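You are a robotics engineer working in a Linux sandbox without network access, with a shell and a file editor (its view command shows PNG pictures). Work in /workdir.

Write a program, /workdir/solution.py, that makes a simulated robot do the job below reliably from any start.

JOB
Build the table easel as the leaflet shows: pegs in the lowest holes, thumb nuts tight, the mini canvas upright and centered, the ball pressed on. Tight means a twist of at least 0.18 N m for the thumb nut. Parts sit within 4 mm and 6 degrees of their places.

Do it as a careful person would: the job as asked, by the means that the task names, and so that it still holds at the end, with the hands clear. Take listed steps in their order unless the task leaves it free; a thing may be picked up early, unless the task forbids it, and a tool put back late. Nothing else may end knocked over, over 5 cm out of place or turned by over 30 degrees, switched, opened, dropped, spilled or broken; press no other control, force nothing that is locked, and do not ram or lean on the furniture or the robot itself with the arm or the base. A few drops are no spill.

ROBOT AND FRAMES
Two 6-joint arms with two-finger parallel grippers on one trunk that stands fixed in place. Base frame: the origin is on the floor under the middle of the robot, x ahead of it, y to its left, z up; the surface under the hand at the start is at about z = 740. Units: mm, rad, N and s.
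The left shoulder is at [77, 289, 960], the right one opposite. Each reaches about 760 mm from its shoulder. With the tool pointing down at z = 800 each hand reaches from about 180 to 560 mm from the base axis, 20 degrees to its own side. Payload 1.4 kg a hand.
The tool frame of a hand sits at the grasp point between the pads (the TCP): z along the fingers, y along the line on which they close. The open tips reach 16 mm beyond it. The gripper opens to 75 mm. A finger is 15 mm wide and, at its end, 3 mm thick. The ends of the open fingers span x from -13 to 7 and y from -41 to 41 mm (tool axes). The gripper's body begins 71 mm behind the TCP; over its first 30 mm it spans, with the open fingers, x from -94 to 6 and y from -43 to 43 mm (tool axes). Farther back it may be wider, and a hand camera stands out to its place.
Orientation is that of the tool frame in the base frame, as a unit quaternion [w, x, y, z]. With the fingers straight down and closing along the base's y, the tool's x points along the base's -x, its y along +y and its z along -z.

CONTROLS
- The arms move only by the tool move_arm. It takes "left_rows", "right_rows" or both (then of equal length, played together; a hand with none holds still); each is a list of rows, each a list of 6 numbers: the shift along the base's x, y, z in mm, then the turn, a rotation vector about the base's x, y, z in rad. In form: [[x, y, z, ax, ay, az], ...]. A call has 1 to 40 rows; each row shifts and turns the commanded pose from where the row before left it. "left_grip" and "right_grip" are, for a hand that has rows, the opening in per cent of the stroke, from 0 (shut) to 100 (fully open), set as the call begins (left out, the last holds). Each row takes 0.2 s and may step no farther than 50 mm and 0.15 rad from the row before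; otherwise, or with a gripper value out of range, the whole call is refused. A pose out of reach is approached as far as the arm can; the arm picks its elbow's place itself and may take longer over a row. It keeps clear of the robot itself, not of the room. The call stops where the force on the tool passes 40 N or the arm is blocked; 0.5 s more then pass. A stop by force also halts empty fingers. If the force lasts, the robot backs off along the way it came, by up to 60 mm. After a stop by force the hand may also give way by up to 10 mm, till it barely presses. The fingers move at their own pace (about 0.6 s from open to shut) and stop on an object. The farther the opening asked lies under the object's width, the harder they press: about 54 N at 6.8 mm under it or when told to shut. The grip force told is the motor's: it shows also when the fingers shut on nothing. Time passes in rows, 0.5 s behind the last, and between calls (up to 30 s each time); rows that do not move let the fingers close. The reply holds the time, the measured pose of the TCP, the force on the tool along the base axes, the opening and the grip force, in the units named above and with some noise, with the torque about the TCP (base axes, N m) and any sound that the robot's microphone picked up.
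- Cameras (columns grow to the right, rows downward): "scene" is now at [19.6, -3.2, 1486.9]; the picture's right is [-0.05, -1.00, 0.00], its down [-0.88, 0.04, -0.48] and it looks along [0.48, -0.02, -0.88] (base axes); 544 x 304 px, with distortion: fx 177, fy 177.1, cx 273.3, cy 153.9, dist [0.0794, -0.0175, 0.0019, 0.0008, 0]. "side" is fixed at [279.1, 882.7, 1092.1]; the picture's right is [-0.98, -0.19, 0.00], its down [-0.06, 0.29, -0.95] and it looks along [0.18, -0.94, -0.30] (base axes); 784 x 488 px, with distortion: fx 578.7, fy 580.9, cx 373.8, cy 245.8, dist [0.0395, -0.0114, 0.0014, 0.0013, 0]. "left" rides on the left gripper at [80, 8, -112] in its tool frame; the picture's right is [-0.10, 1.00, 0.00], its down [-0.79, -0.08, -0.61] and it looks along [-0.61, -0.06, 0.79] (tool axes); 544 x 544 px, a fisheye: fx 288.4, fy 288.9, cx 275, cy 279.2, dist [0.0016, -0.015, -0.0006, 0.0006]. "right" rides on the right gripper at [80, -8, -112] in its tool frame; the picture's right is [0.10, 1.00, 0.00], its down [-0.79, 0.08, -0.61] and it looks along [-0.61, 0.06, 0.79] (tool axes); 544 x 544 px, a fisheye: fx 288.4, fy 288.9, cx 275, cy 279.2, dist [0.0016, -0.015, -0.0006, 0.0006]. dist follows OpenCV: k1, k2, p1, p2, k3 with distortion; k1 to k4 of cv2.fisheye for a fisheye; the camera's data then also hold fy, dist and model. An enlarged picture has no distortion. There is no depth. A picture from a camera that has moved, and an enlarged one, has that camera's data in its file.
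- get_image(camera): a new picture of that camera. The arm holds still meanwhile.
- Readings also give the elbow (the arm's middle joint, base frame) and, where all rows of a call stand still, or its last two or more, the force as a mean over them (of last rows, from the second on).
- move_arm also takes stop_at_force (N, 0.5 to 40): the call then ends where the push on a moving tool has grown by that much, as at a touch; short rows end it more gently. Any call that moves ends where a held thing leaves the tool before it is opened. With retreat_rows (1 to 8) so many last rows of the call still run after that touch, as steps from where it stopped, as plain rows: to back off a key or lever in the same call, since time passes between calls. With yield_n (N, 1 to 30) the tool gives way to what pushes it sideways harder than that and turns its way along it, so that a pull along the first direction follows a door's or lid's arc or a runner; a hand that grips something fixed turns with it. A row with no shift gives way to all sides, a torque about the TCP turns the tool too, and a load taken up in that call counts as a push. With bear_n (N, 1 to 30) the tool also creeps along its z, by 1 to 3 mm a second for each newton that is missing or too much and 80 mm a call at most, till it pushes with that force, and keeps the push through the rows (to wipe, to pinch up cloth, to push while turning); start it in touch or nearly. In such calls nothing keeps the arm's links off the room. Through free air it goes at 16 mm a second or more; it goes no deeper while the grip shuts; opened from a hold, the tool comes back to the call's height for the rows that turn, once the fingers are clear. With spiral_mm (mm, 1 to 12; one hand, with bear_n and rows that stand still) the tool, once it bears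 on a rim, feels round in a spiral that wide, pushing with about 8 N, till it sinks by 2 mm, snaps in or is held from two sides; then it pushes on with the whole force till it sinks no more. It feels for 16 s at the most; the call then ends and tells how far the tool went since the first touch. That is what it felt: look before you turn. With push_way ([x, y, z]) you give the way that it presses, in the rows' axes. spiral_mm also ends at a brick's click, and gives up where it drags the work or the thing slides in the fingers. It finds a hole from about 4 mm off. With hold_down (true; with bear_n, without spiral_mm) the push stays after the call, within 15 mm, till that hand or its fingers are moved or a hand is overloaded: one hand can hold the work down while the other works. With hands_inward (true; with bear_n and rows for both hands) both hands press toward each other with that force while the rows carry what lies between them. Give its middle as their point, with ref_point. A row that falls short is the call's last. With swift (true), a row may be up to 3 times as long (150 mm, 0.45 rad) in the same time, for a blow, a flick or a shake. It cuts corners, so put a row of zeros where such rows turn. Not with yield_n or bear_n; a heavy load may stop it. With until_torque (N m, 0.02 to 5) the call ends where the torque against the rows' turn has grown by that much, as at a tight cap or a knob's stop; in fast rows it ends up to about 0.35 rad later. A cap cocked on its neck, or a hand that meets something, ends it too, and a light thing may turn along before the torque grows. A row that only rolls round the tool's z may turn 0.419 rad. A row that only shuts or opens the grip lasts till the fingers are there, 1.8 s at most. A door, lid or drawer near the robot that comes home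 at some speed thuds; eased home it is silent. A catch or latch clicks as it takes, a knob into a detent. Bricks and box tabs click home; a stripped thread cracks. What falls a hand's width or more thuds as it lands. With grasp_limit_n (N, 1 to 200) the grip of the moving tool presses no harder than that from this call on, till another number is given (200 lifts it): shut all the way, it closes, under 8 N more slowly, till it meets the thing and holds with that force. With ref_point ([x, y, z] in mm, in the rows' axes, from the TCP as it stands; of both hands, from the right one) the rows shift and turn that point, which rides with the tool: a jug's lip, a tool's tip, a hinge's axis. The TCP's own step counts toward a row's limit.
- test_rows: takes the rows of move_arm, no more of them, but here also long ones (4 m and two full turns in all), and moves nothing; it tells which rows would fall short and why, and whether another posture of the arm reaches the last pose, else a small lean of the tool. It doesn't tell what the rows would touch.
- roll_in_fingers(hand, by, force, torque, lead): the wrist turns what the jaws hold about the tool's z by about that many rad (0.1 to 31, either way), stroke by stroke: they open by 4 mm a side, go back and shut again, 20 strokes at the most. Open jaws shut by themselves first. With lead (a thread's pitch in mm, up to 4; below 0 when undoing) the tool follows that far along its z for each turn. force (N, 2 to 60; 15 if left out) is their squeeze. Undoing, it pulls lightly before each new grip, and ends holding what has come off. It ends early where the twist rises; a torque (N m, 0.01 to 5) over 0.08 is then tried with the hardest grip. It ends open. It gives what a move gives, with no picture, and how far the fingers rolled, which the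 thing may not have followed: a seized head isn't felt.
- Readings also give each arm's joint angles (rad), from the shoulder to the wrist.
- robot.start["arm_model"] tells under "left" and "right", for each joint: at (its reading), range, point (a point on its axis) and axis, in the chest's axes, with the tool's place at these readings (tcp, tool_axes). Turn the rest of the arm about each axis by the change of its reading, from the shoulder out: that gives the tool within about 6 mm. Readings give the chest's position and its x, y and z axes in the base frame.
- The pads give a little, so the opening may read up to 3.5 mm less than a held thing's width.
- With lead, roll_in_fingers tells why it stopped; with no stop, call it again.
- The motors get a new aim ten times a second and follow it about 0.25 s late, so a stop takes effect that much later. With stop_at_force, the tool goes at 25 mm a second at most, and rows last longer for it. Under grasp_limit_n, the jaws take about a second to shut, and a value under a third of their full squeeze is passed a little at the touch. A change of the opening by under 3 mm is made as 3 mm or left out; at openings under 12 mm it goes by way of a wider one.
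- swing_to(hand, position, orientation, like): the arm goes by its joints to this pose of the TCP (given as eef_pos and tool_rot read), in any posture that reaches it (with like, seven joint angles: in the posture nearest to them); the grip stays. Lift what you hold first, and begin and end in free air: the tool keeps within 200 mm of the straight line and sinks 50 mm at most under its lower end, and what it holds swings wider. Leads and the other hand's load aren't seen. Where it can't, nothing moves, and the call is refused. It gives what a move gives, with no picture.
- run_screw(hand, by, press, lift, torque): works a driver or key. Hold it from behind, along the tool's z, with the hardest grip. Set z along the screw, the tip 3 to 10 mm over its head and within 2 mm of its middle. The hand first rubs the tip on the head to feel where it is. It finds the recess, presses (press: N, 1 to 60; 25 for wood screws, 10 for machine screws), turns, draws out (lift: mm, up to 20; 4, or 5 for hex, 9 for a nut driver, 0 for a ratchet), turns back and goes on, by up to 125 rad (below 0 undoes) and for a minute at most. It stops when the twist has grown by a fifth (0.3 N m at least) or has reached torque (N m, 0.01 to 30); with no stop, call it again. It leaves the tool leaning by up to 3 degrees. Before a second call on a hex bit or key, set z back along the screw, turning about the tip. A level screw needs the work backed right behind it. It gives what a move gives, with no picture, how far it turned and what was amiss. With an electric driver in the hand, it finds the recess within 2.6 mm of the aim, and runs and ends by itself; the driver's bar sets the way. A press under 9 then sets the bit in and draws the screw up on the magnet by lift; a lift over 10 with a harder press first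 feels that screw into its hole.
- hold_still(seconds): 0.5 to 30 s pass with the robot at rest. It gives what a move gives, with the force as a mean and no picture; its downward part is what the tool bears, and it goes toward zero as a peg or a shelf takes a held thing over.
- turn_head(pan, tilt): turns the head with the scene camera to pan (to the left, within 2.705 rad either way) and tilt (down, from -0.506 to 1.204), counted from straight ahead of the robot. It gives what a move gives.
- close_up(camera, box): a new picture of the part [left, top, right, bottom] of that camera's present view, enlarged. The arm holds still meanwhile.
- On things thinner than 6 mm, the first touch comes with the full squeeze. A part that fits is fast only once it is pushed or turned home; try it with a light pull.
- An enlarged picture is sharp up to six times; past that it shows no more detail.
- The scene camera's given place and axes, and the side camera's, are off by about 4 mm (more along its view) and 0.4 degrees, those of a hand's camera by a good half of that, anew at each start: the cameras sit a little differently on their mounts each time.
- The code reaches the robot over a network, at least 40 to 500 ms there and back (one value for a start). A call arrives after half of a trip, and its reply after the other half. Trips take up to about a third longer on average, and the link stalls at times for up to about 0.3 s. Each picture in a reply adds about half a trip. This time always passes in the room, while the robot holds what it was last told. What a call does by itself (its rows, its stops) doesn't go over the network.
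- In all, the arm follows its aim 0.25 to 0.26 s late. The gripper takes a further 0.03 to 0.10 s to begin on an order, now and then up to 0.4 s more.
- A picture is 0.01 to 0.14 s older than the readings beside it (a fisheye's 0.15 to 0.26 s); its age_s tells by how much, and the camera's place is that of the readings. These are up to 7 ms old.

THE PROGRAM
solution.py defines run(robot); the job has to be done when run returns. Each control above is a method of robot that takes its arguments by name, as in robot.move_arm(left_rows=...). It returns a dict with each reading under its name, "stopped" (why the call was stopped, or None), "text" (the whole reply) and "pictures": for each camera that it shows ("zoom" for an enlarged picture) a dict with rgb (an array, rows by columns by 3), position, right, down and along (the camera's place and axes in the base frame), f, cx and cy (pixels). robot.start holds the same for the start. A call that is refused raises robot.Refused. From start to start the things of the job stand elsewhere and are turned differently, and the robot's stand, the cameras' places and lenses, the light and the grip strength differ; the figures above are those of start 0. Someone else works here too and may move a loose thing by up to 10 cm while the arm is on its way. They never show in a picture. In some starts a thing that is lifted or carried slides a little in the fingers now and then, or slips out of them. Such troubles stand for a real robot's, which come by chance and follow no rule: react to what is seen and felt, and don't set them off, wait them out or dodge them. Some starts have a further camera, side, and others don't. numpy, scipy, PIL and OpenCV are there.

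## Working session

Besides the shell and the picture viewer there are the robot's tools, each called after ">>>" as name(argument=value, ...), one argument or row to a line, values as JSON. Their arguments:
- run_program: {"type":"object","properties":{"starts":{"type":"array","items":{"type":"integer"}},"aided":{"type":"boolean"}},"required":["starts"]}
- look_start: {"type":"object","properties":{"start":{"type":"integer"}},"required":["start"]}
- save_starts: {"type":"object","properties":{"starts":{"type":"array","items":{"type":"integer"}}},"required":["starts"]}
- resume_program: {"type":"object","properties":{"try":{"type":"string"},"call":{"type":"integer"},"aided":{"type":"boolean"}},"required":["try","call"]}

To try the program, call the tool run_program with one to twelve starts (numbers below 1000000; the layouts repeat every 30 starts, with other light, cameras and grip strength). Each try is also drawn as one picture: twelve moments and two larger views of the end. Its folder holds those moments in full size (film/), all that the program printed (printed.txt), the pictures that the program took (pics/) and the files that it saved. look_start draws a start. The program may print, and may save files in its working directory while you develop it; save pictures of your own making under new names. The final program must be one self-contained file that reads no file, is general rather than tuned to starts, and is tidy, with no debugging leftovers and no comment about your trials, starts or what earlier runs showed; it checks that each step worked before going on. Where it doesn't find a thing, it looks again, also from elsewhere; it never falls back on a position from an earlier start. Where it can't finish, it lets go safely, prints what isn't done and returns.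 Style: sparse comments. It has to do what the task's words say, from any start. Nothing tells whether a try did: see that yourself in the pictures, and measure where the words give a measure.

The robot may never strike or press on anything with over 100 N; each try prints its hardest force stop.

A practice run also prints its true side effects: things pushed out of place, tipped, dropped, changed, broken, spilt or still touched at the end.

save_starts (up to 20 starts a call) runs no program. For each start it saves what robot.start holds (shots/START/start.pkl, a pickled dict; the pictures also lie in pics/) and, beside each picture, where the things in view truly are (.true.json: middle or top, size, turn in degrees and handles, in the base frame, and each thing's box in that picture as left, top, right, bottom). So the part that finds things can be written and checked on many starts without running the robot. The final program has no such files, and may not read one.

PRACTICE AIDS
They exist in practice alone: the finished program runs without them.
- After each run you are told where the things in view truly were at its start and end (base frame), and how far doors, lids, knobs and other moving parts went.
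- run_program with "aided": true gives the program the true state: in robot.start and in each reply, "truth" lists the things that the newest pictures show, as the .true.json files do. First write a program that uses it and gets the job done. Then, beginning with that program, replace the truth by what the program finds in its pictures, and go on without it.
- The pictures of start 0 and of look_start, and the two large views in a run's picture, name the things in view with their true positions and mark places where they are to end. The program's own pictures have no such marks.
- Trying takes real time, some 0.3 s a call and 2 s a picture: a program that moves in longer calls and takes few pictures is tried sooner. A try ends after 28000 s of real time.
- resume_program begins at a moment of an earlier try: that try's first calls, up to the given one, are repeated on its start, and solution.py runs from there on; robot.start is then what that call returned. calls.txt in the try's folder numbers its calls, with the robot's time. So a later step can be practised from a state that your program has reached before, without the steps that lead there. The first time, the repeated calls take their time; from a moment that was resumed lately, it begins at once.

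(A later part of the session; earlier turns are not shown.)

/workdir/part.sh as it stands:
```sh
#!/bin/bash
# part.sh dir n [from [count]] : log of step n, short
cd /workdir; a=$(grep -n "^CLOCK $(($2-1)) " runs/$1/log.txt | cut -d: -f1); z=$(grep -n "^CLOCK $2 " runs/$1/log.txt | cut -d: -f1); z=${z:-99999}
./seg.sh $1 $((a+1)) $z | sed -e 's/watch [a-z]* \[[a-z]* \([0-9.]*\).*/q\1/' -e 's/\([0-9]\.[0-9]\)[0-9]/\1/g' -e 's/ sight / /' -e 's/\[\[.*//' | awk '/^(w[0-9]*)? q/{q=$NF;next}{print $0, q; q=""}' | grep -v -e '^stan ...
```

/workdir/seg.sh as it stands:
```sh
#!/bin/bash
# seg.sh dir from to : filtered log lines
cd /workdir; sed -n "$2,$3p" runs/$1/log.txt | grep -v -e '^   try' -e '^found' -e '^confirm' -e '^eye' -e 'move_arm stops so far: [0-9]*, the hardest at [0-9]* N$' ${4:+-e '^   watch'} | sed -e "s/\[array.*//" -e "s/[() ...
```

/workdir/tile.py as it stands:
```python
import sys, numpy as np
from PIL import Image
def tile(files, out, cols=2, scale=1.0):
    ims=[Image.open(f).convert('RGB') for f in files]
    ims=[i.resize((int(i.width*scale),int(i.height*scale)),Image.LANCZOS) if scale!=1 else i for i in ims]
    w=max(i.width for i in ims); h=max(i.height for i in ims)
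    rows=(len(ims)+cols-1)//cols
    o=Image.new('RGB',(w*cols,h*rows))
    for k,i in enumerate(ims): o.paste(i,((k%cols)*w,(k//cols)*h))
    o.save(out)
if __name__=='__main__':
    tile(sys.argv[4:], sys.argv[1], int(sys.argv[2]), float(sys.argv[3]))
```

View /workdir/tmp/a.png

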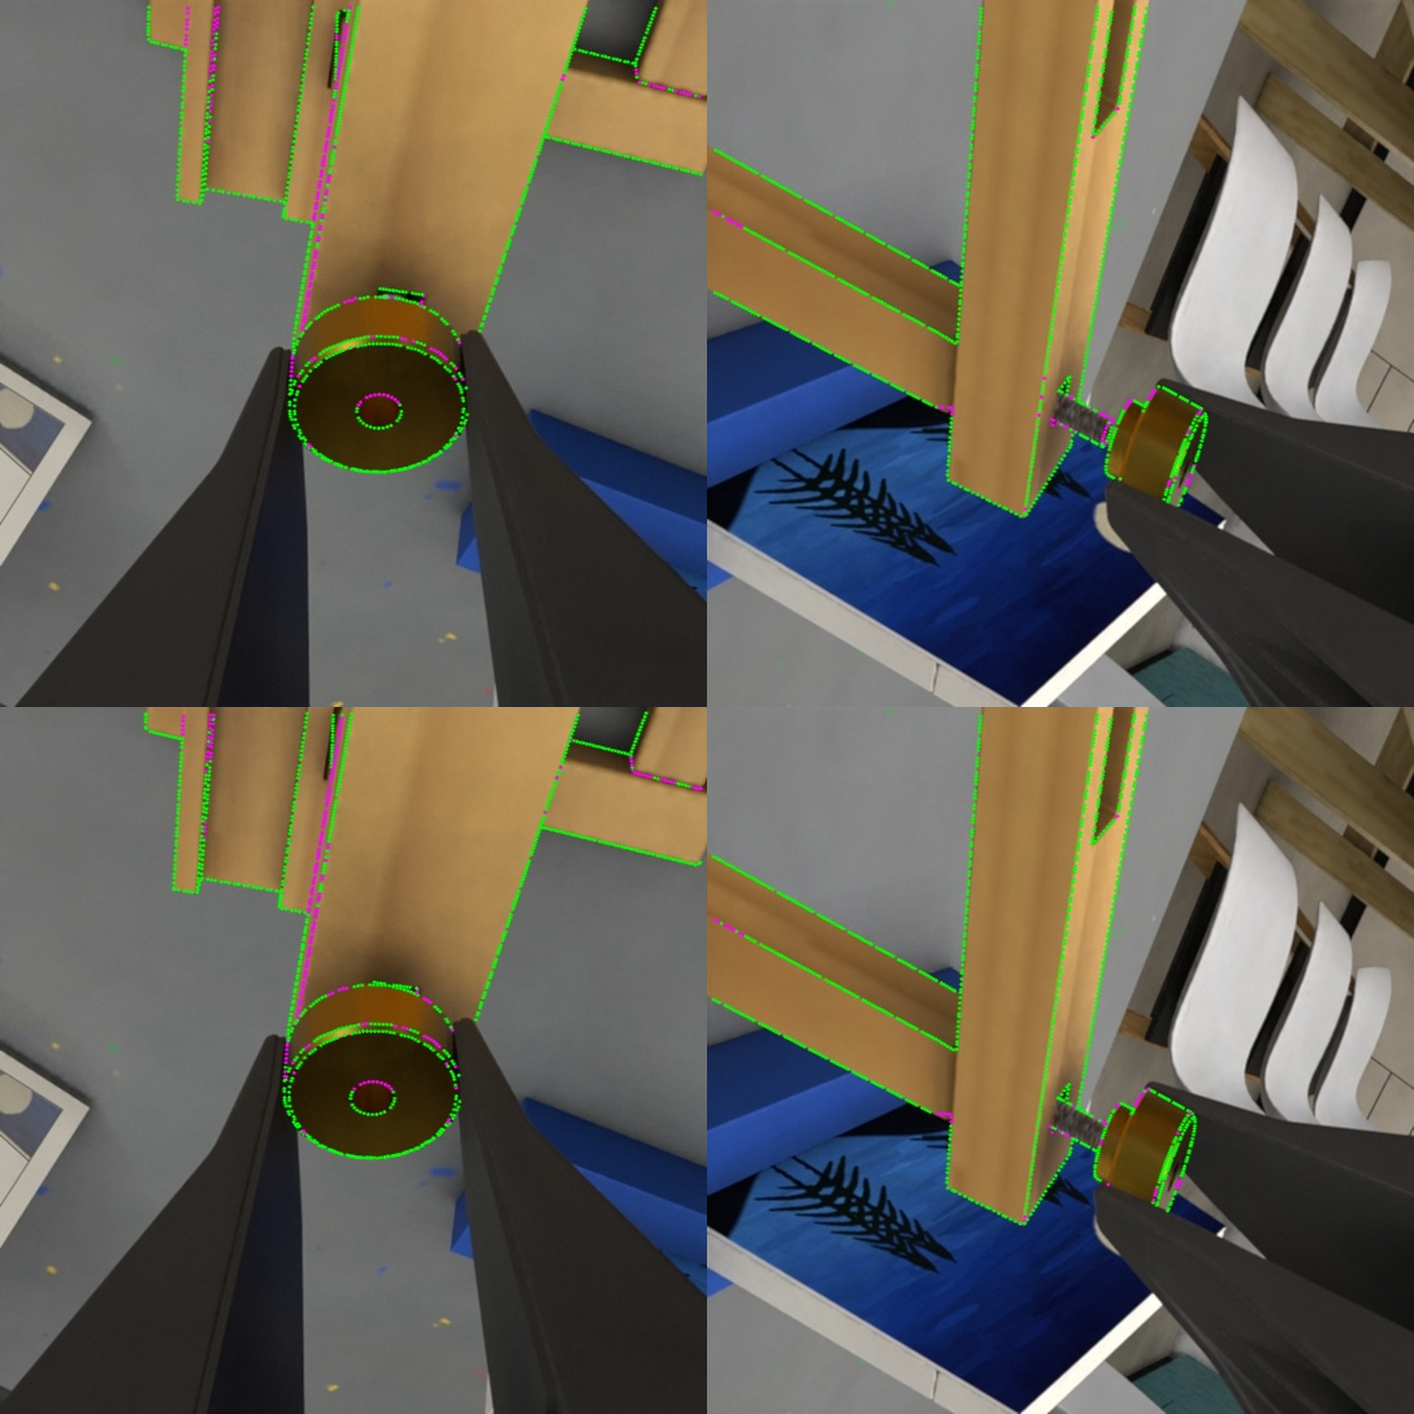

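```bash
cd /workdir && ./part.sh 036_start9 9 1 24; echo ------; ./part.sh 036_start13 9 6 20; echo -----; ./part.sh 036_start10 9 8 30;  echo -----; ./part.sh 036_start0 9 8 50
```

```text
DIRECT canvas left 3.0  
look canvas 0.9 [1.1] [-4.3 1.5 0. 0. 0. 0.3] [ 0.2 0.0 -0.1 0.0 0. -0.0] 
look canvas 0.8 [1.2] [-0.8 0.3 0. 0. 0. 0.7] [ 0.7 0.0 -0.0 0.0 -0.0 -0.0] 
at grip [-0.3 -1.1 1.5 0.2 0.1 -0.0] None [ 1.6 -0.2 1.2] 
UNRACK 0.0 [0. 0. 0. 0. 0. 0.] [0. 0. 0.] 
shut 17.3 18 [-5.4 -0.2 0.0] 
hold canvas 0.7 [-2.9 -0.0 1.4 0.6 -1.2 -0.1] 17.3 
line up [0.1] 
hold canvas 0.7 [ 2.9 0.0 -1.3 -0.8 -0.1 0.2 ] 17.3 
w130 [ 1.6 -10.6 18.7 -1.3 0.0 0.4] at 8 [-0.7 2.5 -2.8] q0.9
SAVED 9h call 855 
w131 [ 3.1 0.0 9.9 -0. -0.4 -0.0] at 8 [-0.5 -1.2 -0.3] q0.9
w132 [ 1.2 -0.2 10.7 -0.0 -0.2 -0.2] at 8 [-0.5 -2.7 -0.1] q0.9
w133 [ 0.2 0.6 10.2 0.2 -0.1 0.0] at 8 [-0.9 -0.3 -0.2] q0.9
w134 [-1.9 1.3 9. 0.5 0.2 0.3] at 8 [-0.6 0.6 4.6] q0.9
STIR 
w135 [-4.4 1.0 9.0 0.8 0.2 0.8] at 8 [ 1.2 -0.5 2.6] q0.9
MISS 
w136 [ 1.1 -0.8 12.1 -0.0 -0.1 -0. ] at 8 [-1.1 0.5 -0.2] q0.9
w137 [ 0.6 -0.3 11.6 0.0 -0.0 -0.0] at 8 [-0.6 0.5 -0.7] q0.9
w138 [-1.9 0.6 9.3 0.3 0.3 0.3] at 8 [-1.1 -1.4 6. ] q0.8
STIR 
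w139 [-4.9 1.0 9.0 0.8 0.2 0.6] at 8 [0.8 0.0 1.2 ] q0.9
MISS 
------
shut 17.4 18 [ 3.7 -1.0 3.5] 
hold canvas 0.8 [-1.9 0.1 -4.4 -0.2 -0.2 0.1] 17.4 
line up [0.] 
hold canvas 0.8 [ 2.1 0.1 -0.6 -0.2 -0.6 -0.0] 17.4 
w84 [ 6.7 -1.1 22.8 -0.3 -0.7 0.2] at 8 [ 1.1 -2.1 -0.7] q0.9
SAVED 9h call 575 
w85 [ 0.7 -0.0 12.5 0. -0.0 -0.0] at 8 [ 0.7 -0.6 0.1] q0.8
w86 [-0.1 0.5 8.5 0.3 0.2 -0. ] at 8 [ 0.1 -3.1 7.5] q0.8
STIR 
w87 [-2.3 0.6 8.6 0.5 0.2 0.0] at 8 [-1.7 2.0 5.2] q0.8
MISS 
w88 [ 0.6 -0.9 11.0 -0.1 -0.0 0.1] at 8 [ 0.9 0. -0.7] q0.9
w89 [-0.0 -0.3 10.5 0.0 -0.1 0.2] at 8 [ 0.5 -1. -0.5] q0.8
w90 [-0.7 0.1 8.5 0.2 0.2 0.1] at 8 [ 1.2 -3.2 6.6] q0.8
STIR 
w91 [-1.6 0.3 8.6 0.3 0.1 0.1] at 8 [ 0.3 -1.2 5.4] q0.8
MISS 
w92 [ 0.3 -0.5 11.7 -0.2 -0.0 -0.0] at 8 [ 1.2 -1.8 0. ] q0.9
w93 [-0.3 -0.4 11.8 -0.2 0.0 0.0] at 8 [0.4 0.4 0.5] q0.9
w94 [-1.4 -0.1 8.5 0.0 0.4 0.0] at 8 [-2.4 0.9 4.7] q0.8
-----
line up [0.] 
hold canvas 0.9 [ 1.0 0.1 0.5 -0.0 0.3 -0.0] 17.3 
w81 [ 7.9 0.8 28.7 0.1 -0.0 -0.0] at 8 [-2.5 2.1 -2.1] q0.8
SAVED 9h call 570 
w82 [-0.6 -1.7 12.1 0.3 0.1 -0.0] at 8 [ 1.2 -1.8 1.1] q0.8
w83 [-1.0 0.7 12.1 0.1 0.4 0.0] at 8 [-0.6 1.9 -1.1] q0.8
w84 [ 0.1 0.5 10.1 0.1 0.0 -0.0] at 8 [-1.4 0.4 -1.4] q0.8
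w85 [-0.0 1.1 9.8 0.6 0.3 -0.3] at 8 [ 1.6 -2.4 8.6] q0.8
STIR 
w86 [-0.3 0.7 9.6 0.5 0.0 -0.4] at 8 [-2.8 1.8 8.6] q0.8
MISS 
w87 [ 0.2 -1.8 10.3 -0.6 -0.4 0.7] at 8 [ 3.4 -3.1 0.7] q0.8
w88 [-1.0 -0.1 11.4 0.3 0.2 -0.2] at 8 [ 2.5 -1.9 -0.5] q0.8
w89 [-1.4 1.1 9.6 0.6 0.3 -0.3] at 8 [ 2.3 -2.1 6.6] q0.8
STIR 
w90 [-1.7 1.1 9.5 0.5 0.2 -0.1] at 8 [ 0.0 -0.1 9. ] q0.9
MISS 
w91 [-0.3 -2.3 9.8 -1.2 -0.2 0.3 ] at 8 [ 2.8 -1.6 1.2] q0.8
w92 [-0.5 -0.3 10.2 -0.2 0.3 0.3] at 8 [ 2. -2.6 -0.2] q0.8
w93 [ 1.0 0.1 5.0 0.2 -0.3 -0.3] at 8 [-2.1 2.7 -1.8] q0.9
w94 [ 0.0 -0.3 1.5 -0.1 0.0 -0.1] at 8 [-3. 2.1 -0.3] q0.8
JAM 
w95 [-0.4 -0.1 1.3 -0.0 0.3 -0.1] at 8 [ 1.8 -1.7 6.4] q0.8
JAM 
w96 [-0.9 -0.1 1.3 0.1 0.3 -0.2] at 8 [-3.3 2.1 7.0] q0.9
JAM 
 rivals [ 1.6 6. 9. 12. ] [1.3 1.1 0.4 0.4] 
w97 seated [-1.9 -0.2 1.6 -0.4 0.2 0.0] q0.9
SAVED 10 call 632 
CLOCK 9 canvas 1175 104 [100] [010] [0-20] [0-20] [00-1] [-121] [000] [020] [020] [-33-1] 
-----
line up [0.5] 
hold canvas 0.9 [ 1.1 0.1 -0.3 -0.2 2.5 -0.1] 17.4 
line up [2.5] 
hold canvas 0.8 [-1.0 -0.0 -3.0 -0.0 0.0 0.0] 17.6 
w78 [ 9.7 3.0 27.1 1.1 -1.5 -0.1] at 8 [ 1. -1.2 -0.7] q0.8
SAVED 9h call 573 
w79 [1.3 0.3 9.8 0.2 0.1 0.2] at 8 [ 2.4 -4. -0.7] q0.8
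w80 [-0.0 0.2 10.6 0.6 0.1 0.0] at 8 [ 3.6 -4.4 1.5] q0.8
w81 [ 0.1 -0.7 4.9 -0.2 0.1 0.1] at 8 [-1.9 4. -3.6] q0.8
w82 [ 0.6 -0.8 0.1 -0.8 0.0 0. ] at 8 [ 3.9 -4.7 3.9] q0.9
 rivals [-0.8 3. 6. 9. 12. ] [1.0 1.0 1. 0.7 1.1] 
w83 seated [ 0.5 -0.5 12.5 -1.3 -0.1 -0.0] q0.5
 rivals [ 5.0 0. 3. 9. 12. ] [1.0 1.2 1.2 0.8 0.7] 
w84 rivals [ 2.3 0. 6. 9. 12. ] [1.2 1.2 1.2 0.7 0.7] q0.8
w85 inspected canvas [ 0.4 0.0 2.3 -1.0 0.2 0.0] q0.8
RESEAT canvas left 1.573556123550163 False 
w86 seated [-2.3 0.1 -0.6 -1.3 0.2 -0.1] q0.9
w87 seated [-1.8 0.0 0.1 -1.2 0.2 -0.3] q0.8
shut 17.6 18 [-1.5 1.3 -0.0] 
w88 [ 0.5 0.1 1.1 -1.0 -0.2 -0.3] at 10 [-1.5 1.3 -0.0] q0.7
w89 [ 0.2 0.2 1.6 -0.0 -0.1 -0.2] at 8 [-2.5 1.3 0.7] q0.7
JAM 
w90 [-0.8 -0.3 1.3 0.2 -0.1 -0.0] at 8 [0.2 0.2 8.6] q0.8
JAM 
w91 [-3.2 -1.0 1.2 -0.0 -0.0 -0. ] at 8 [-2.3 2.2 8.5 ] q0.8
 rivals [ 1.5 6. 9. 12. ] [1.1 0.5 0.5 0.5 ] 
w92 seated [-3.2 -0.7 1.5 -0.6 -0.2 -0.1 ] q0.8
 rivals [ 1.1 6. 9. 12. ] [1.0 0.7 0.7 0.6] 
w93 rivals [ 1.0 6. 9. 12. ] [1.0 0.7 0.7 0.6] q0.8
w94 inspected canvas [-3.1 -0.5 1.0 -0.1 0.0 -0.4] q0.8
RESEAT canvas right 1.573556123550163 True 
w95 seated [-0.6 -0.7 -0.8 -1.3 0.2 0.3] q0.8
w96 seated [ 0.1 -0.6 -0.5 -1.3 -0.2 0.2] q0.9
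shut 17.6 18 [ 0.4 -0.1 1.4] 
w97 [-3.0 -1.1 1.1 -1.0 0.1 0.2] at 10 [ 0.4 -0.1 1.4] q0.8
w98 [-0.3 0.6 12.9 0.4 0.2 0.3] at 8 [-0.2 -0.3 0.2] q0.9
w99 [-0.8 0.2 3.5 -0.0 0.0 -0.0] at 8 [0.2 0.4 0.5] q0.8
w100 [-0.6 0.1 1.2 -0.1 0.0 -0.2] at 8 [ 0.2 -0.2 5.5] q0.8
 rivals [ 1.1 6. 9. 12. ] [1.2 0.7 0.7 0.7] 
w101 seated [-0.6 0.2 1.2 -0.2 0.0 0.0] q0.8
SAVED 10 call 656 
CLOCK 9 canvas 1178 109 [000] [010] [-1-3-1] [0-20] [10-1] [021] [011] [011] [020] [-13-1] 
```

```bash
cd /workdir && python tile.py tmp/a.png 1 1.25 runs/036_start0/w091.jpg runs/036_start10/w096.jpg
```

```text
(no output)
```

View /workdir/tmp/a.png

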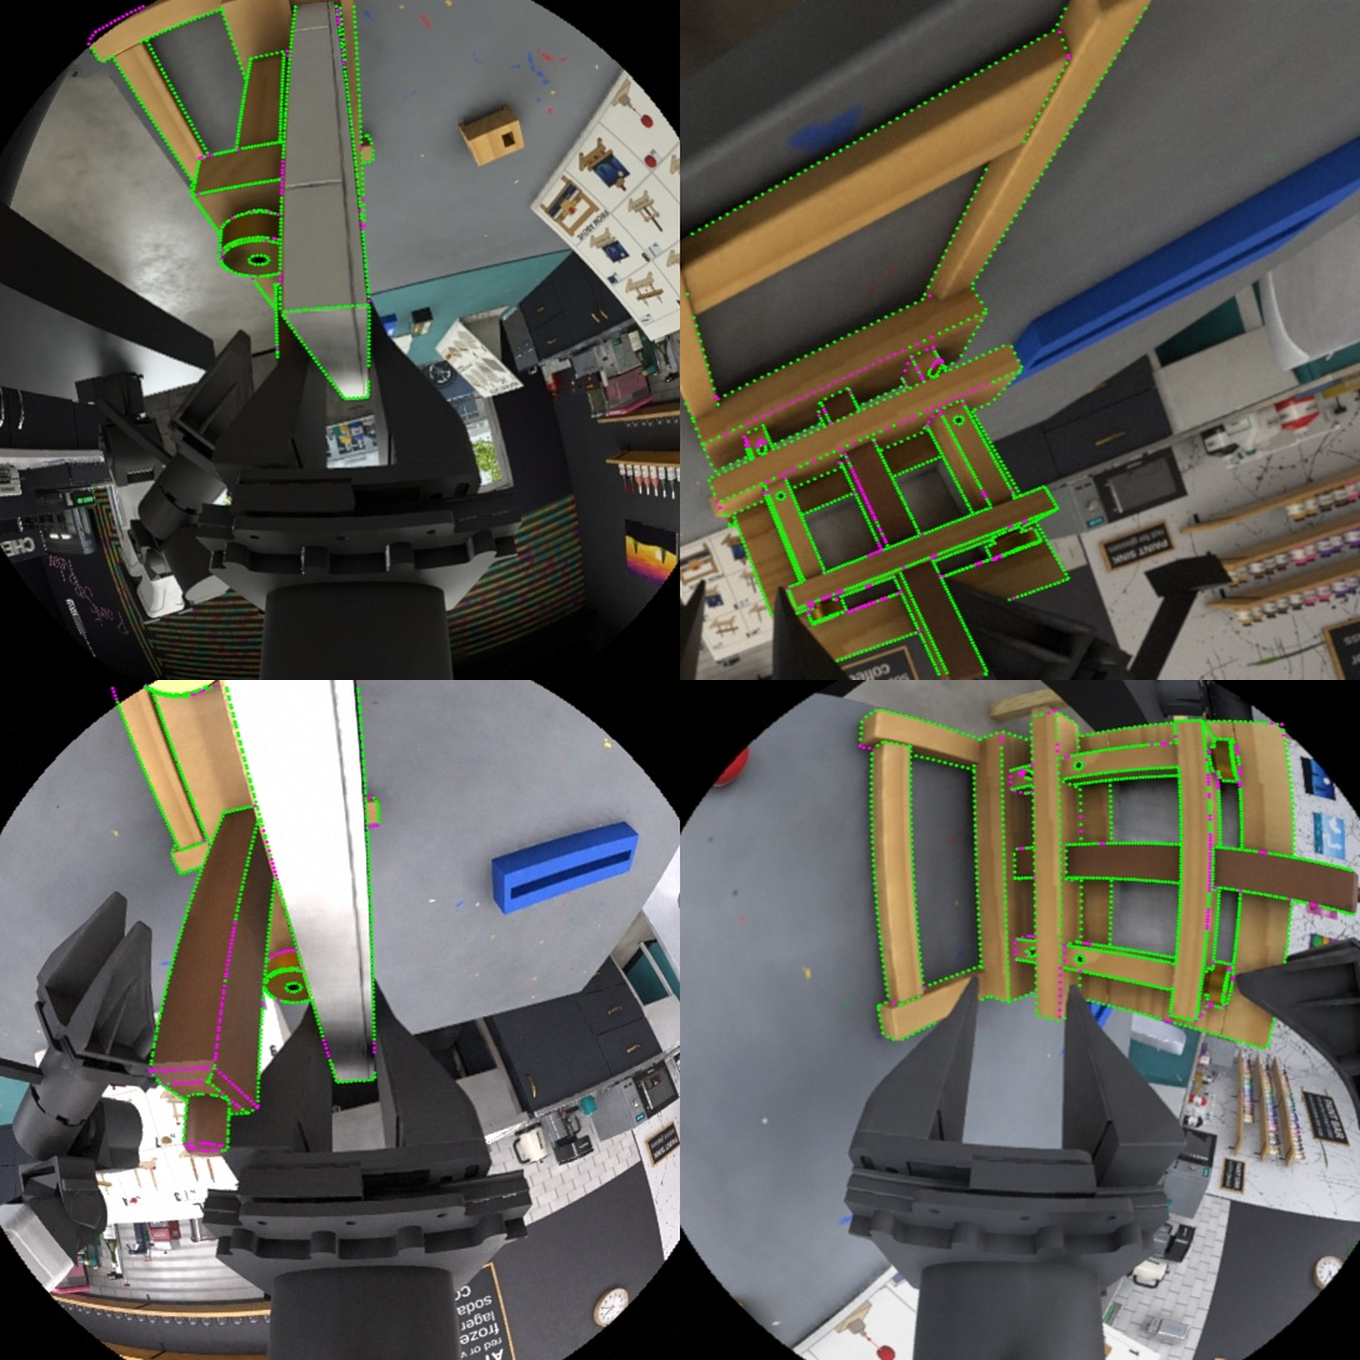

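```bash
cd /workdir && wc -l src/*.py && cat build.sh && cat src/a_geom.py src/b_kin.py src/c_cam.py src/d_shape.py
```

```text
   102 src/a_geom.py
    59 src/b_kin.py
    74 src/c_cam.py
   111 src/d_shape.py
    76 src/e_parts.py
   237 src/f_fit.py
   184 src/g_arm.py
   137 src/h_plan.py
   106 src/i_grips.py
   162 src/i_plot.py
   128 src/j_bench.py
   176 src/j_survey.py
   291 src/k_handle.py
   304 src/l_mate.py
    93 src/l_nut.py
   128 src/m_site.py
   221 src/n_build.py
  2589 total
#!/bin/bash
# build.sh extra.py...  -> solution.py (dev build)
cd /workdir; cat src/[a-y]_*.py dev_head.py "$@" > solution.py; python -m py_compile solution.py && wc -l solution.py
import math
from functools import partial

import cv2
import numpy as np
from scipy import ndimage
from scipy.spatial import ConvexHull, cKDTree
from scipy.spatial.transform import Rotation

EX, EY, EZ = np.eye(3)
DEG = math.pi / 180
MM_DEG = np.array([1, 1, 1, DEG, DEG, DEG])
norm = np.linalg.norm


# ---------------------------------------------------------------- poses

def unit(v):
    v = np.asarray(v, float)
    return v / norm(v)


def rot(v):
    return cv2.Rodrigues(np.asarray(v, float).reshape(3, 1))[0]


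def rotvec(R):
    return Rotation.from_matrix(R).as_rotvec()


def pose(p=(0, 0, 0), R=None):
    T = np.eye(4)
    T[:3, 3] = p
    if R is not None:
        T[:3, :3] = R
    return T


def shift(x=0.0, y=0.0, z=0.0):
    return pose((x, y, z))


def turn(axis, angle):
    return pose(R=rot(np.asarray(axis) * angle))


def inv(T):
    return pose(-T[:3, :3].T @ T[:3, 3], T[:3, :3].T)


def apply(T, pts):
    origin = T[:3, 3] if T.ndim == 2 else T[..., None, :3, 3]
    return np.asarray(pts, float) @ np.swapaxes(T[..., :3, :3], -1, -2) + origin


def moved(T, d):
    T = np.array(T, float)
    T[..., :3, 3] += d
    return T


def frame(p, z, y):
    z = unit(z)
    x = unit(np.cross(y, z))
    return pose(p, np.column_stack([x, np.cross(z, x), z]))


def gap_between(A, B):
    """Shift and turn (base axes) that take pose A to pose B."""
    turned = B[..., :3, :3] @ np.swapaxes(A[..., :3, :3], -1, -2)
    return np.concatenate([B[..., :3, 3] - A[..., :3, 3], rotvec(turned)], -1)


def stepped(T, d):
    return pose(T[:3, 3] + d[:3], rot(d[3:]) @ T[:3, :3])


def line(A, B, n):
    d = gap_between(A, B)
    return np.array([stepped(A, d * i / n) for i in range(n + 1)])


def yaw_of(T):
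    return math.atan2(T[1, 0], T[0, 0])


def wrap(a):
    return (a + math.pi) % (2 * math.pi) - math.pi


def batches(n, size):
    return np.array_split(np.arange(n), n // size + 1)


def distinct(rows):
    """The indices of the first of each set of equal rows, and for each row the number of its set."""
    _, first, which = np.unique(rows.reshape(len(rows), -1).round(2) + 0.0, True, True, axis=0)
    return first, which.ravel()


def from_reading(p, q):
    return pose(p, Rotation.from_quat([q[1], q[2], q[3], q[0]]).as_matrix())


# ---------------------------------------------------------------- arm kinematics

UPPER, FORE, FORE_BEND, WRIST, HAND, CRANK = 264.0, 252.24, 0.2402, 74.0, 166.4, 44.0
Q_LOW = np.array([-2.583, -1.535, 0.035, -1.535, 0.035, -2.059])
Q_HIGH = np.array([3.019, 2.059, 3.054, 1.535, 3.106, 2.059])
SIDE = {"left": 1.0, "right": -1.0}


def chain(hand, q):
    """Joint points, joint axes and tool pose for six joint angles (or a stack of them)."""
    s = SIDE[hand]
    q = np.moveaxis(np.asarray(q, float), -1, 0)[..., None]
    out = np.cos(q[0]) * EX - s * np.sin(q[0]) * EY
    n = s * np.sin(q[0]) * EX + np.cos(q[0]) * EY

    def way(a):
        return np.sin(a) * out + np.cos(a) * EZ

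    root = 0 * out + (60.0, 300.0 * s, 960.0)
    shoulder = root + 20 * out
    elbow = shoulder + UPPER * way(q[1])
    knuckle = elbow + FORE * way(q[1] + q[2] - FORE_BEND)
    pitch, tilt, roll = q[1] + q[2] + q[3], s * (q[4] - math.pi / 2), -s * q[5]
    d, a = way(pitch), way(pitch - math.pi / 2)
    wrist = knuckle + WRIST * d
    z, y0 = np.cos(tilt) * d + np.sin(tilt) * n, np.cos(tilt) * n - np.sin(tilt) * d
    x, y = np.sin(roll) * y0 - np.cos(roll) * a, np.cos(roll) * y0 + np.sin(roll) * a
    tool = np.zeros(out.shape[:-1] + (4, 4))
    tool[..., :3, :] = np.stack([x, y, z, wrist + HAND * z + CRANK * x], -1)
    tool[..., 3, 3] = 1
    points = np.stack([root, shoulder, elbow, knuckle, wrist, wrist], -2)
    return points, np.stack([0 * out - s * EZ, n, n, n, s * a, -s * z], -2), tool


def joints_for(hand, T, offset=0.0):
    """Elbow-up joint angles for a tool pose (or a stack), and the room (rad) left to the nearest limit."""
    s = SIDE[hand]
    x, z = T[..., :3, 0], T[..., :3, 2]
    w = T[..., :3, 3] - HAND * z - CRANK * x - (60.0, 300.0 * s, 960.0)
    az = np.arctan2(w[..., 1], w[..., 0])

    def in_arm_plane(v):
        return (v[..., 0] * np.cos(az) + v[..., 1] * np.sin(az), v[..., 1] * np.cos(az) - v[..., 0] * np.sin(az),
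                v[..., 2])

    (z_out, z_side, z_up), (x_out, x_side, x_up) = in_arm_plane(z), in_arm_plane(x)
    tilt, pitch = np.arcsin(np.clip(z_side, -1, 1)), np.arctan2(z_out, z_up) % (2 * math.pi)
    sin, cos = np.sin(pitch), np.cos(pitch)
    r, h = np.hypot(w[..., 0], w[..., 1]) - 20 - WRIST * sin, w[..., 2] - WRIST * cos
    span = np.hypot(r, h)
    bend = np.arccos(np.clip((span ** 2 - UPPER ** 2 - FORE ** 2) / (2 * UPPER * FORE), -1, 1))
    q2 = np.arctan2(r, h) - np.arctan2(FORE * np.sin(bend), UPPER + FORE * np.cos(bend))
    q3 = bend + FORE_BEND
    roll = np.arctan2(np.cos(tilt) * x_side - z_side * (sin * x_out + cos * x_up), cos * x_out - sin * x_up)
    q = np.stack([-s * az, q2, q3, pitch - q2 - q3, math.pi / 2 + s * tilt, -s * roll], -1)
    room = np.minimum(q - offset - Q_LOW, Q_HIGH - q + offset).min(-1)
    return q, np.minimum(room, (UPPER + FORE - span) / 100)


# ---------------------------------------------------------------- cameras

class View:
    """One picture with its camera model; T is the camera's pose (right, down, along)."""

    def __init__(self, pic):
        self.rgb = np.asarray(pic["rgb"], np.uint8)
        self.smooth = self.rgb.astype(np.float32)
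        self.h, self.w = self.rgb.shape[:2]
        u, _, vt = np.linalg.svd(np.column_stack([pic["right"], pic["down"], pic["along"]]))
        self.T = pose(pic["position"], u @ vt)
        self.f = np.array([pic["f"], pic.get("fy", pic["f"])], float)
        self.c = np.array([pic["cx"], pic["cy"]], float)
        self.dist = np.asarray(pic["dist"], float) if "dist" in pic else None
        self.fisheye = pic.get("model") == "fisheye"

    def _bend(self, t):
        k, t2 = self.dist, t * t
        return t * (1 + t2 * (k[0] + t2 * (k[1] + t2 * (k[2] + t2 * k[3]))))

    def _warp(self, n):
        k = self.dist
        x, y = n[..., 0], n[..., 1]
        r2 = np.minimum(x * x + y * y, 5.0)
        g = 1 + r2 * (k[0] + r2 * (k[1] + r2 * k[4]))
        return np.stack([x * g + 2 * k[2] * x * y + k[3] * (r2 + 2 * x * x),
                         y * g + k[2] * (r2 + 2 * y * y) + 2 * k[3] * x * y], -1)

    def pixels(self, P):
        """Pixels of points given in the camera's own axes."""
        P = np.asarray(P, float)
        if self.fisheye:
            r = np.maximum(np.hypot(P[..., 0], P[..., 1]), 1e-9)
            n = P[..., :2] * (self._bend(np.minimum(np.arctan2(r, P[..., 2]), 1.8)) / r)[..., None]
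        else:
            n = P[..., :2] / np.maximum(P[..., 2:], 1e-3)
            if self.dist is not None:
                n = self._warp(n)
        return n * self.f + self.c

    def project(self, P):
        return self.pixels(apply(inv(self.T), P))

    def rays(self, uv):
        """Unit rays in the camera's own axes."""
        n = (np.asarray(uv, float) - self.c) / self.f
        if self.fisheye:
            r = np.maximum(np.hypot(n[..., 0], n[..., 1]), 1e-9)
            t = r.copy()
            for _ in range(8):
                t += r - self._bend(t)
            return np.concatenate([n * (np.sin(t) / r)[..., None], np.cos(t)[..., None]], -1)
        m = n.copy()
        if self.dist is not None:
            for _ in range(15):
                m += n - self._warp(m)
        d = np.concatenate([m, np.ones_like(m[..., :1])], -1)
        return d / norm(d, axis=-1, keepdims=True)

    def on_level(self, uv, z):
        d = self.rays(uv) @ self.T[:3, :3].T
        return self.T[:3, 3] + d * ((z - self.T[2, 3]) / np.minimum(d[..., 2:], -1e-3))

    def box_around(self, P, least=50):
        """A square part of the picture that holds points (camera axes), if it is worth enlarging."""
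        uv = np.clip(self.pixels(P), 0, (self.w, self.h))
        half = min(max(least, (uv.max(0) - uv.min(0)).max() / 2), min(self.w, self.h) / 2)
        middle = np.clip((uv.max(0) + uv.min(0)) / 2, half, (self.w - half, self.h - half))
        rays = self.rays(middle + half * np.array([(-1, -1), (-1, 1), (1, -1), (1, 1)]))
        if np.ptp(rays[:, :2] / rays[:, 2:], axis=0).max() < 2.2:
            return [int(v) for v in np.r_[middle - half, middle + half]]
        return None


# ---------------------------------------------------------------- shapes

GREY, WOOD, BROWN, RED, BRASS, BLUE, WHITE, STEEL, BLACK = range(9)
CHROMA = np.array([[0, 0], [.28, .12], [.23, .15], [.48, .5], [.4, .1], [-.42, -.12], [.02, .01], [0, 0], [0, 0]])
SHARP, ROUND, RIM, HIDDEN = range(4)


class Shape:
    """Convex solids with the edges that a camera can see on them."""

    def __init__(self, tint):
        self.tint = tint
        self.verts, self.planes = np.zeros((0, 3)), np.zeros((0, 4))
        self.first, self.tints, self.hulls = [], [], []
        self.edges, self.sides, self.kinds = [], [], []

    def solid(self, pts, tint=None, T=np.eye(4), seen=True, smooth=0.7):
        pts = apply(T, pts)
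        hull = ConvexHull(pts)
        eq, base = hull.equations, len(self.verts)
        for i, simplex in enumerate(hull.simplices):
            for k, j in enumerate(hull.neighbors[i]):
                cos = eq[i, :3] @ eq[j, :3]
                if j > i and cos < 0.99999 and seen:
                    self.edges.append(np.delete(simplex, k) + base)
                    self.sides.append([eq[i, :3], eq[j, :3]])
                    self.kinds.append(SHARP if cos < smooth else ROUND)
        self.first.append(len(self.planes))
        self.tints.append(self.tint if tint is None else tint)
        self.hulls.append(pts)
        self.planes = np.vstack([self.planes, np.unique(eq.round(5), axis=0)])
        self.verts = np.vstack([self.verts, pts])
        return self

    def box(self, xs, ys, zs, **kw):
        return self.solid([(x, y, z) for x in xs for y in ys for z in zs], **kw)

    def bar(self, levels, **kw):
        """Rectangular sections (half width, half depth, z) joined along z."""
        return self.solid([(sx * a, sy * b, z) for a, b, z in levels for sx in (-1, 1) for sy in (-1, 1)], **kw)

    def lathe(self, levels, n=20, **kw):
        a = np.arange(n) * 2 * math.pi / n
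        grow = 2 / (1 + math.cos(math.pi / n))
        return self.solid([(grow * r * math.cos(t), grow * r * math.sin(t), z) for r, z in levels for t in a], **kw)

    def rim(self, pts, T):
        """The mouth of a hole: a loop in the plane z = 0 of T, anticlockwise seen from +z."""
        base, n = len(self.verts), len(pts)
        pts = np.array([(x, y, 0.0) for x, y in pts])
        for i in range(n):
            inward = unit(np.cross(EZ, pts[(i + 1) % n] - pts[i]))
            self.edges.append(np.array([i, (i + 1) % n]) + base)
            self.sides.append([T[:3, 2], T[:3, :3] @ inward])
            self.kinds.append(RIM)
        self.verts = np.vstack([self.verts, apply(T, pts)])
        return self

    def slot(self, a, b, T):
        return self.rim([(-a, -b), (a, -b), (a, b), (-a, b)], T)

    def bore(self, r, T):
        return self.rim([(r * math.cos(t), r * math.sin(t)) for t in np.arange(16) * math.pi / 8], T)

    def done(self):
        self.edges = np.array(self.edges, int).reshape(-1, 2)
        self.sides = np.array(self.sides, float).reshape(-1, 2, 3)
        self.kinds, self.tints = np.array(self.kinds, int), np.array(self.tints, int)
        self.low, self.high = self.verts.min(0), self.verts.max(0)
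        self.centre = (self.low + self.high) / 2
        self.radius = norm(self.verts - self.centre, axis=1).max()
        return self

    def cast(self, origin, rays):
        """Distance, normal and tint where rays (own axes) first meet the shape."""
        n, d = self.planes[:, :3], self.planes[:, 3]
        den = rays @ n.T
        den[np.abs(den) < 1e-9] = 1e-9
        t = -(n @ origin + d) / den
        entry = np.where(den < 0, t, -np.inf)
        near = np.maximum.reduceat(entry, self.first, axis=1)
        far = np.minimum.reduceat(np.where(den > 0, t, np.inf), self.first, axis=1)
        near = np.where((near < far) & (near > 0), near, np.inf)
        which = near.argmin(1)
        dist = near[np.arange(len(rays)), which]
        face = np.abs(entry - np.where(np.isfinite(dist), dist, 0)[:, None]).argmin(1)
        return dist, n[face], self.tints[which]

    def distance(self, pts):
        """A lower bound of the points' distance from the shape, negative inside."""
        d = pts @ self.planes[:, :3].T + self.planes[:, 3]
        return np.maximum.reduceat(d, self.first, axis=1).min(1)

    def cloud(self, step):
        """Points about `step` apart on the surface, corners first."""
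        pts = [self.verts]
        for hull in self.hulls:
            for a, b, c in hull[ConvexHull(hull).simplices]:
                n = int(max(norm(a - b), norm(b - c), norm(c - a)) / step * 2) + 1
                u, v = (w[:, None] / n for w in np.triu_indices(n + 1))
                pts.append(a * u + b * (v - u) + c * (1 - v))
        pts = np.vstack(pts)
        pts = pts[self.distance(pts) > -0.1]
        tree, keep = cKDTree(pts), np.ones(len(pts), bool)
        for i in range(len(pts)):
            if keep[i]:
                keep[tree.query_ball_point(pts[i], 0.7 * step)] = False
                keep[i] = True
        return pts[keep]
```

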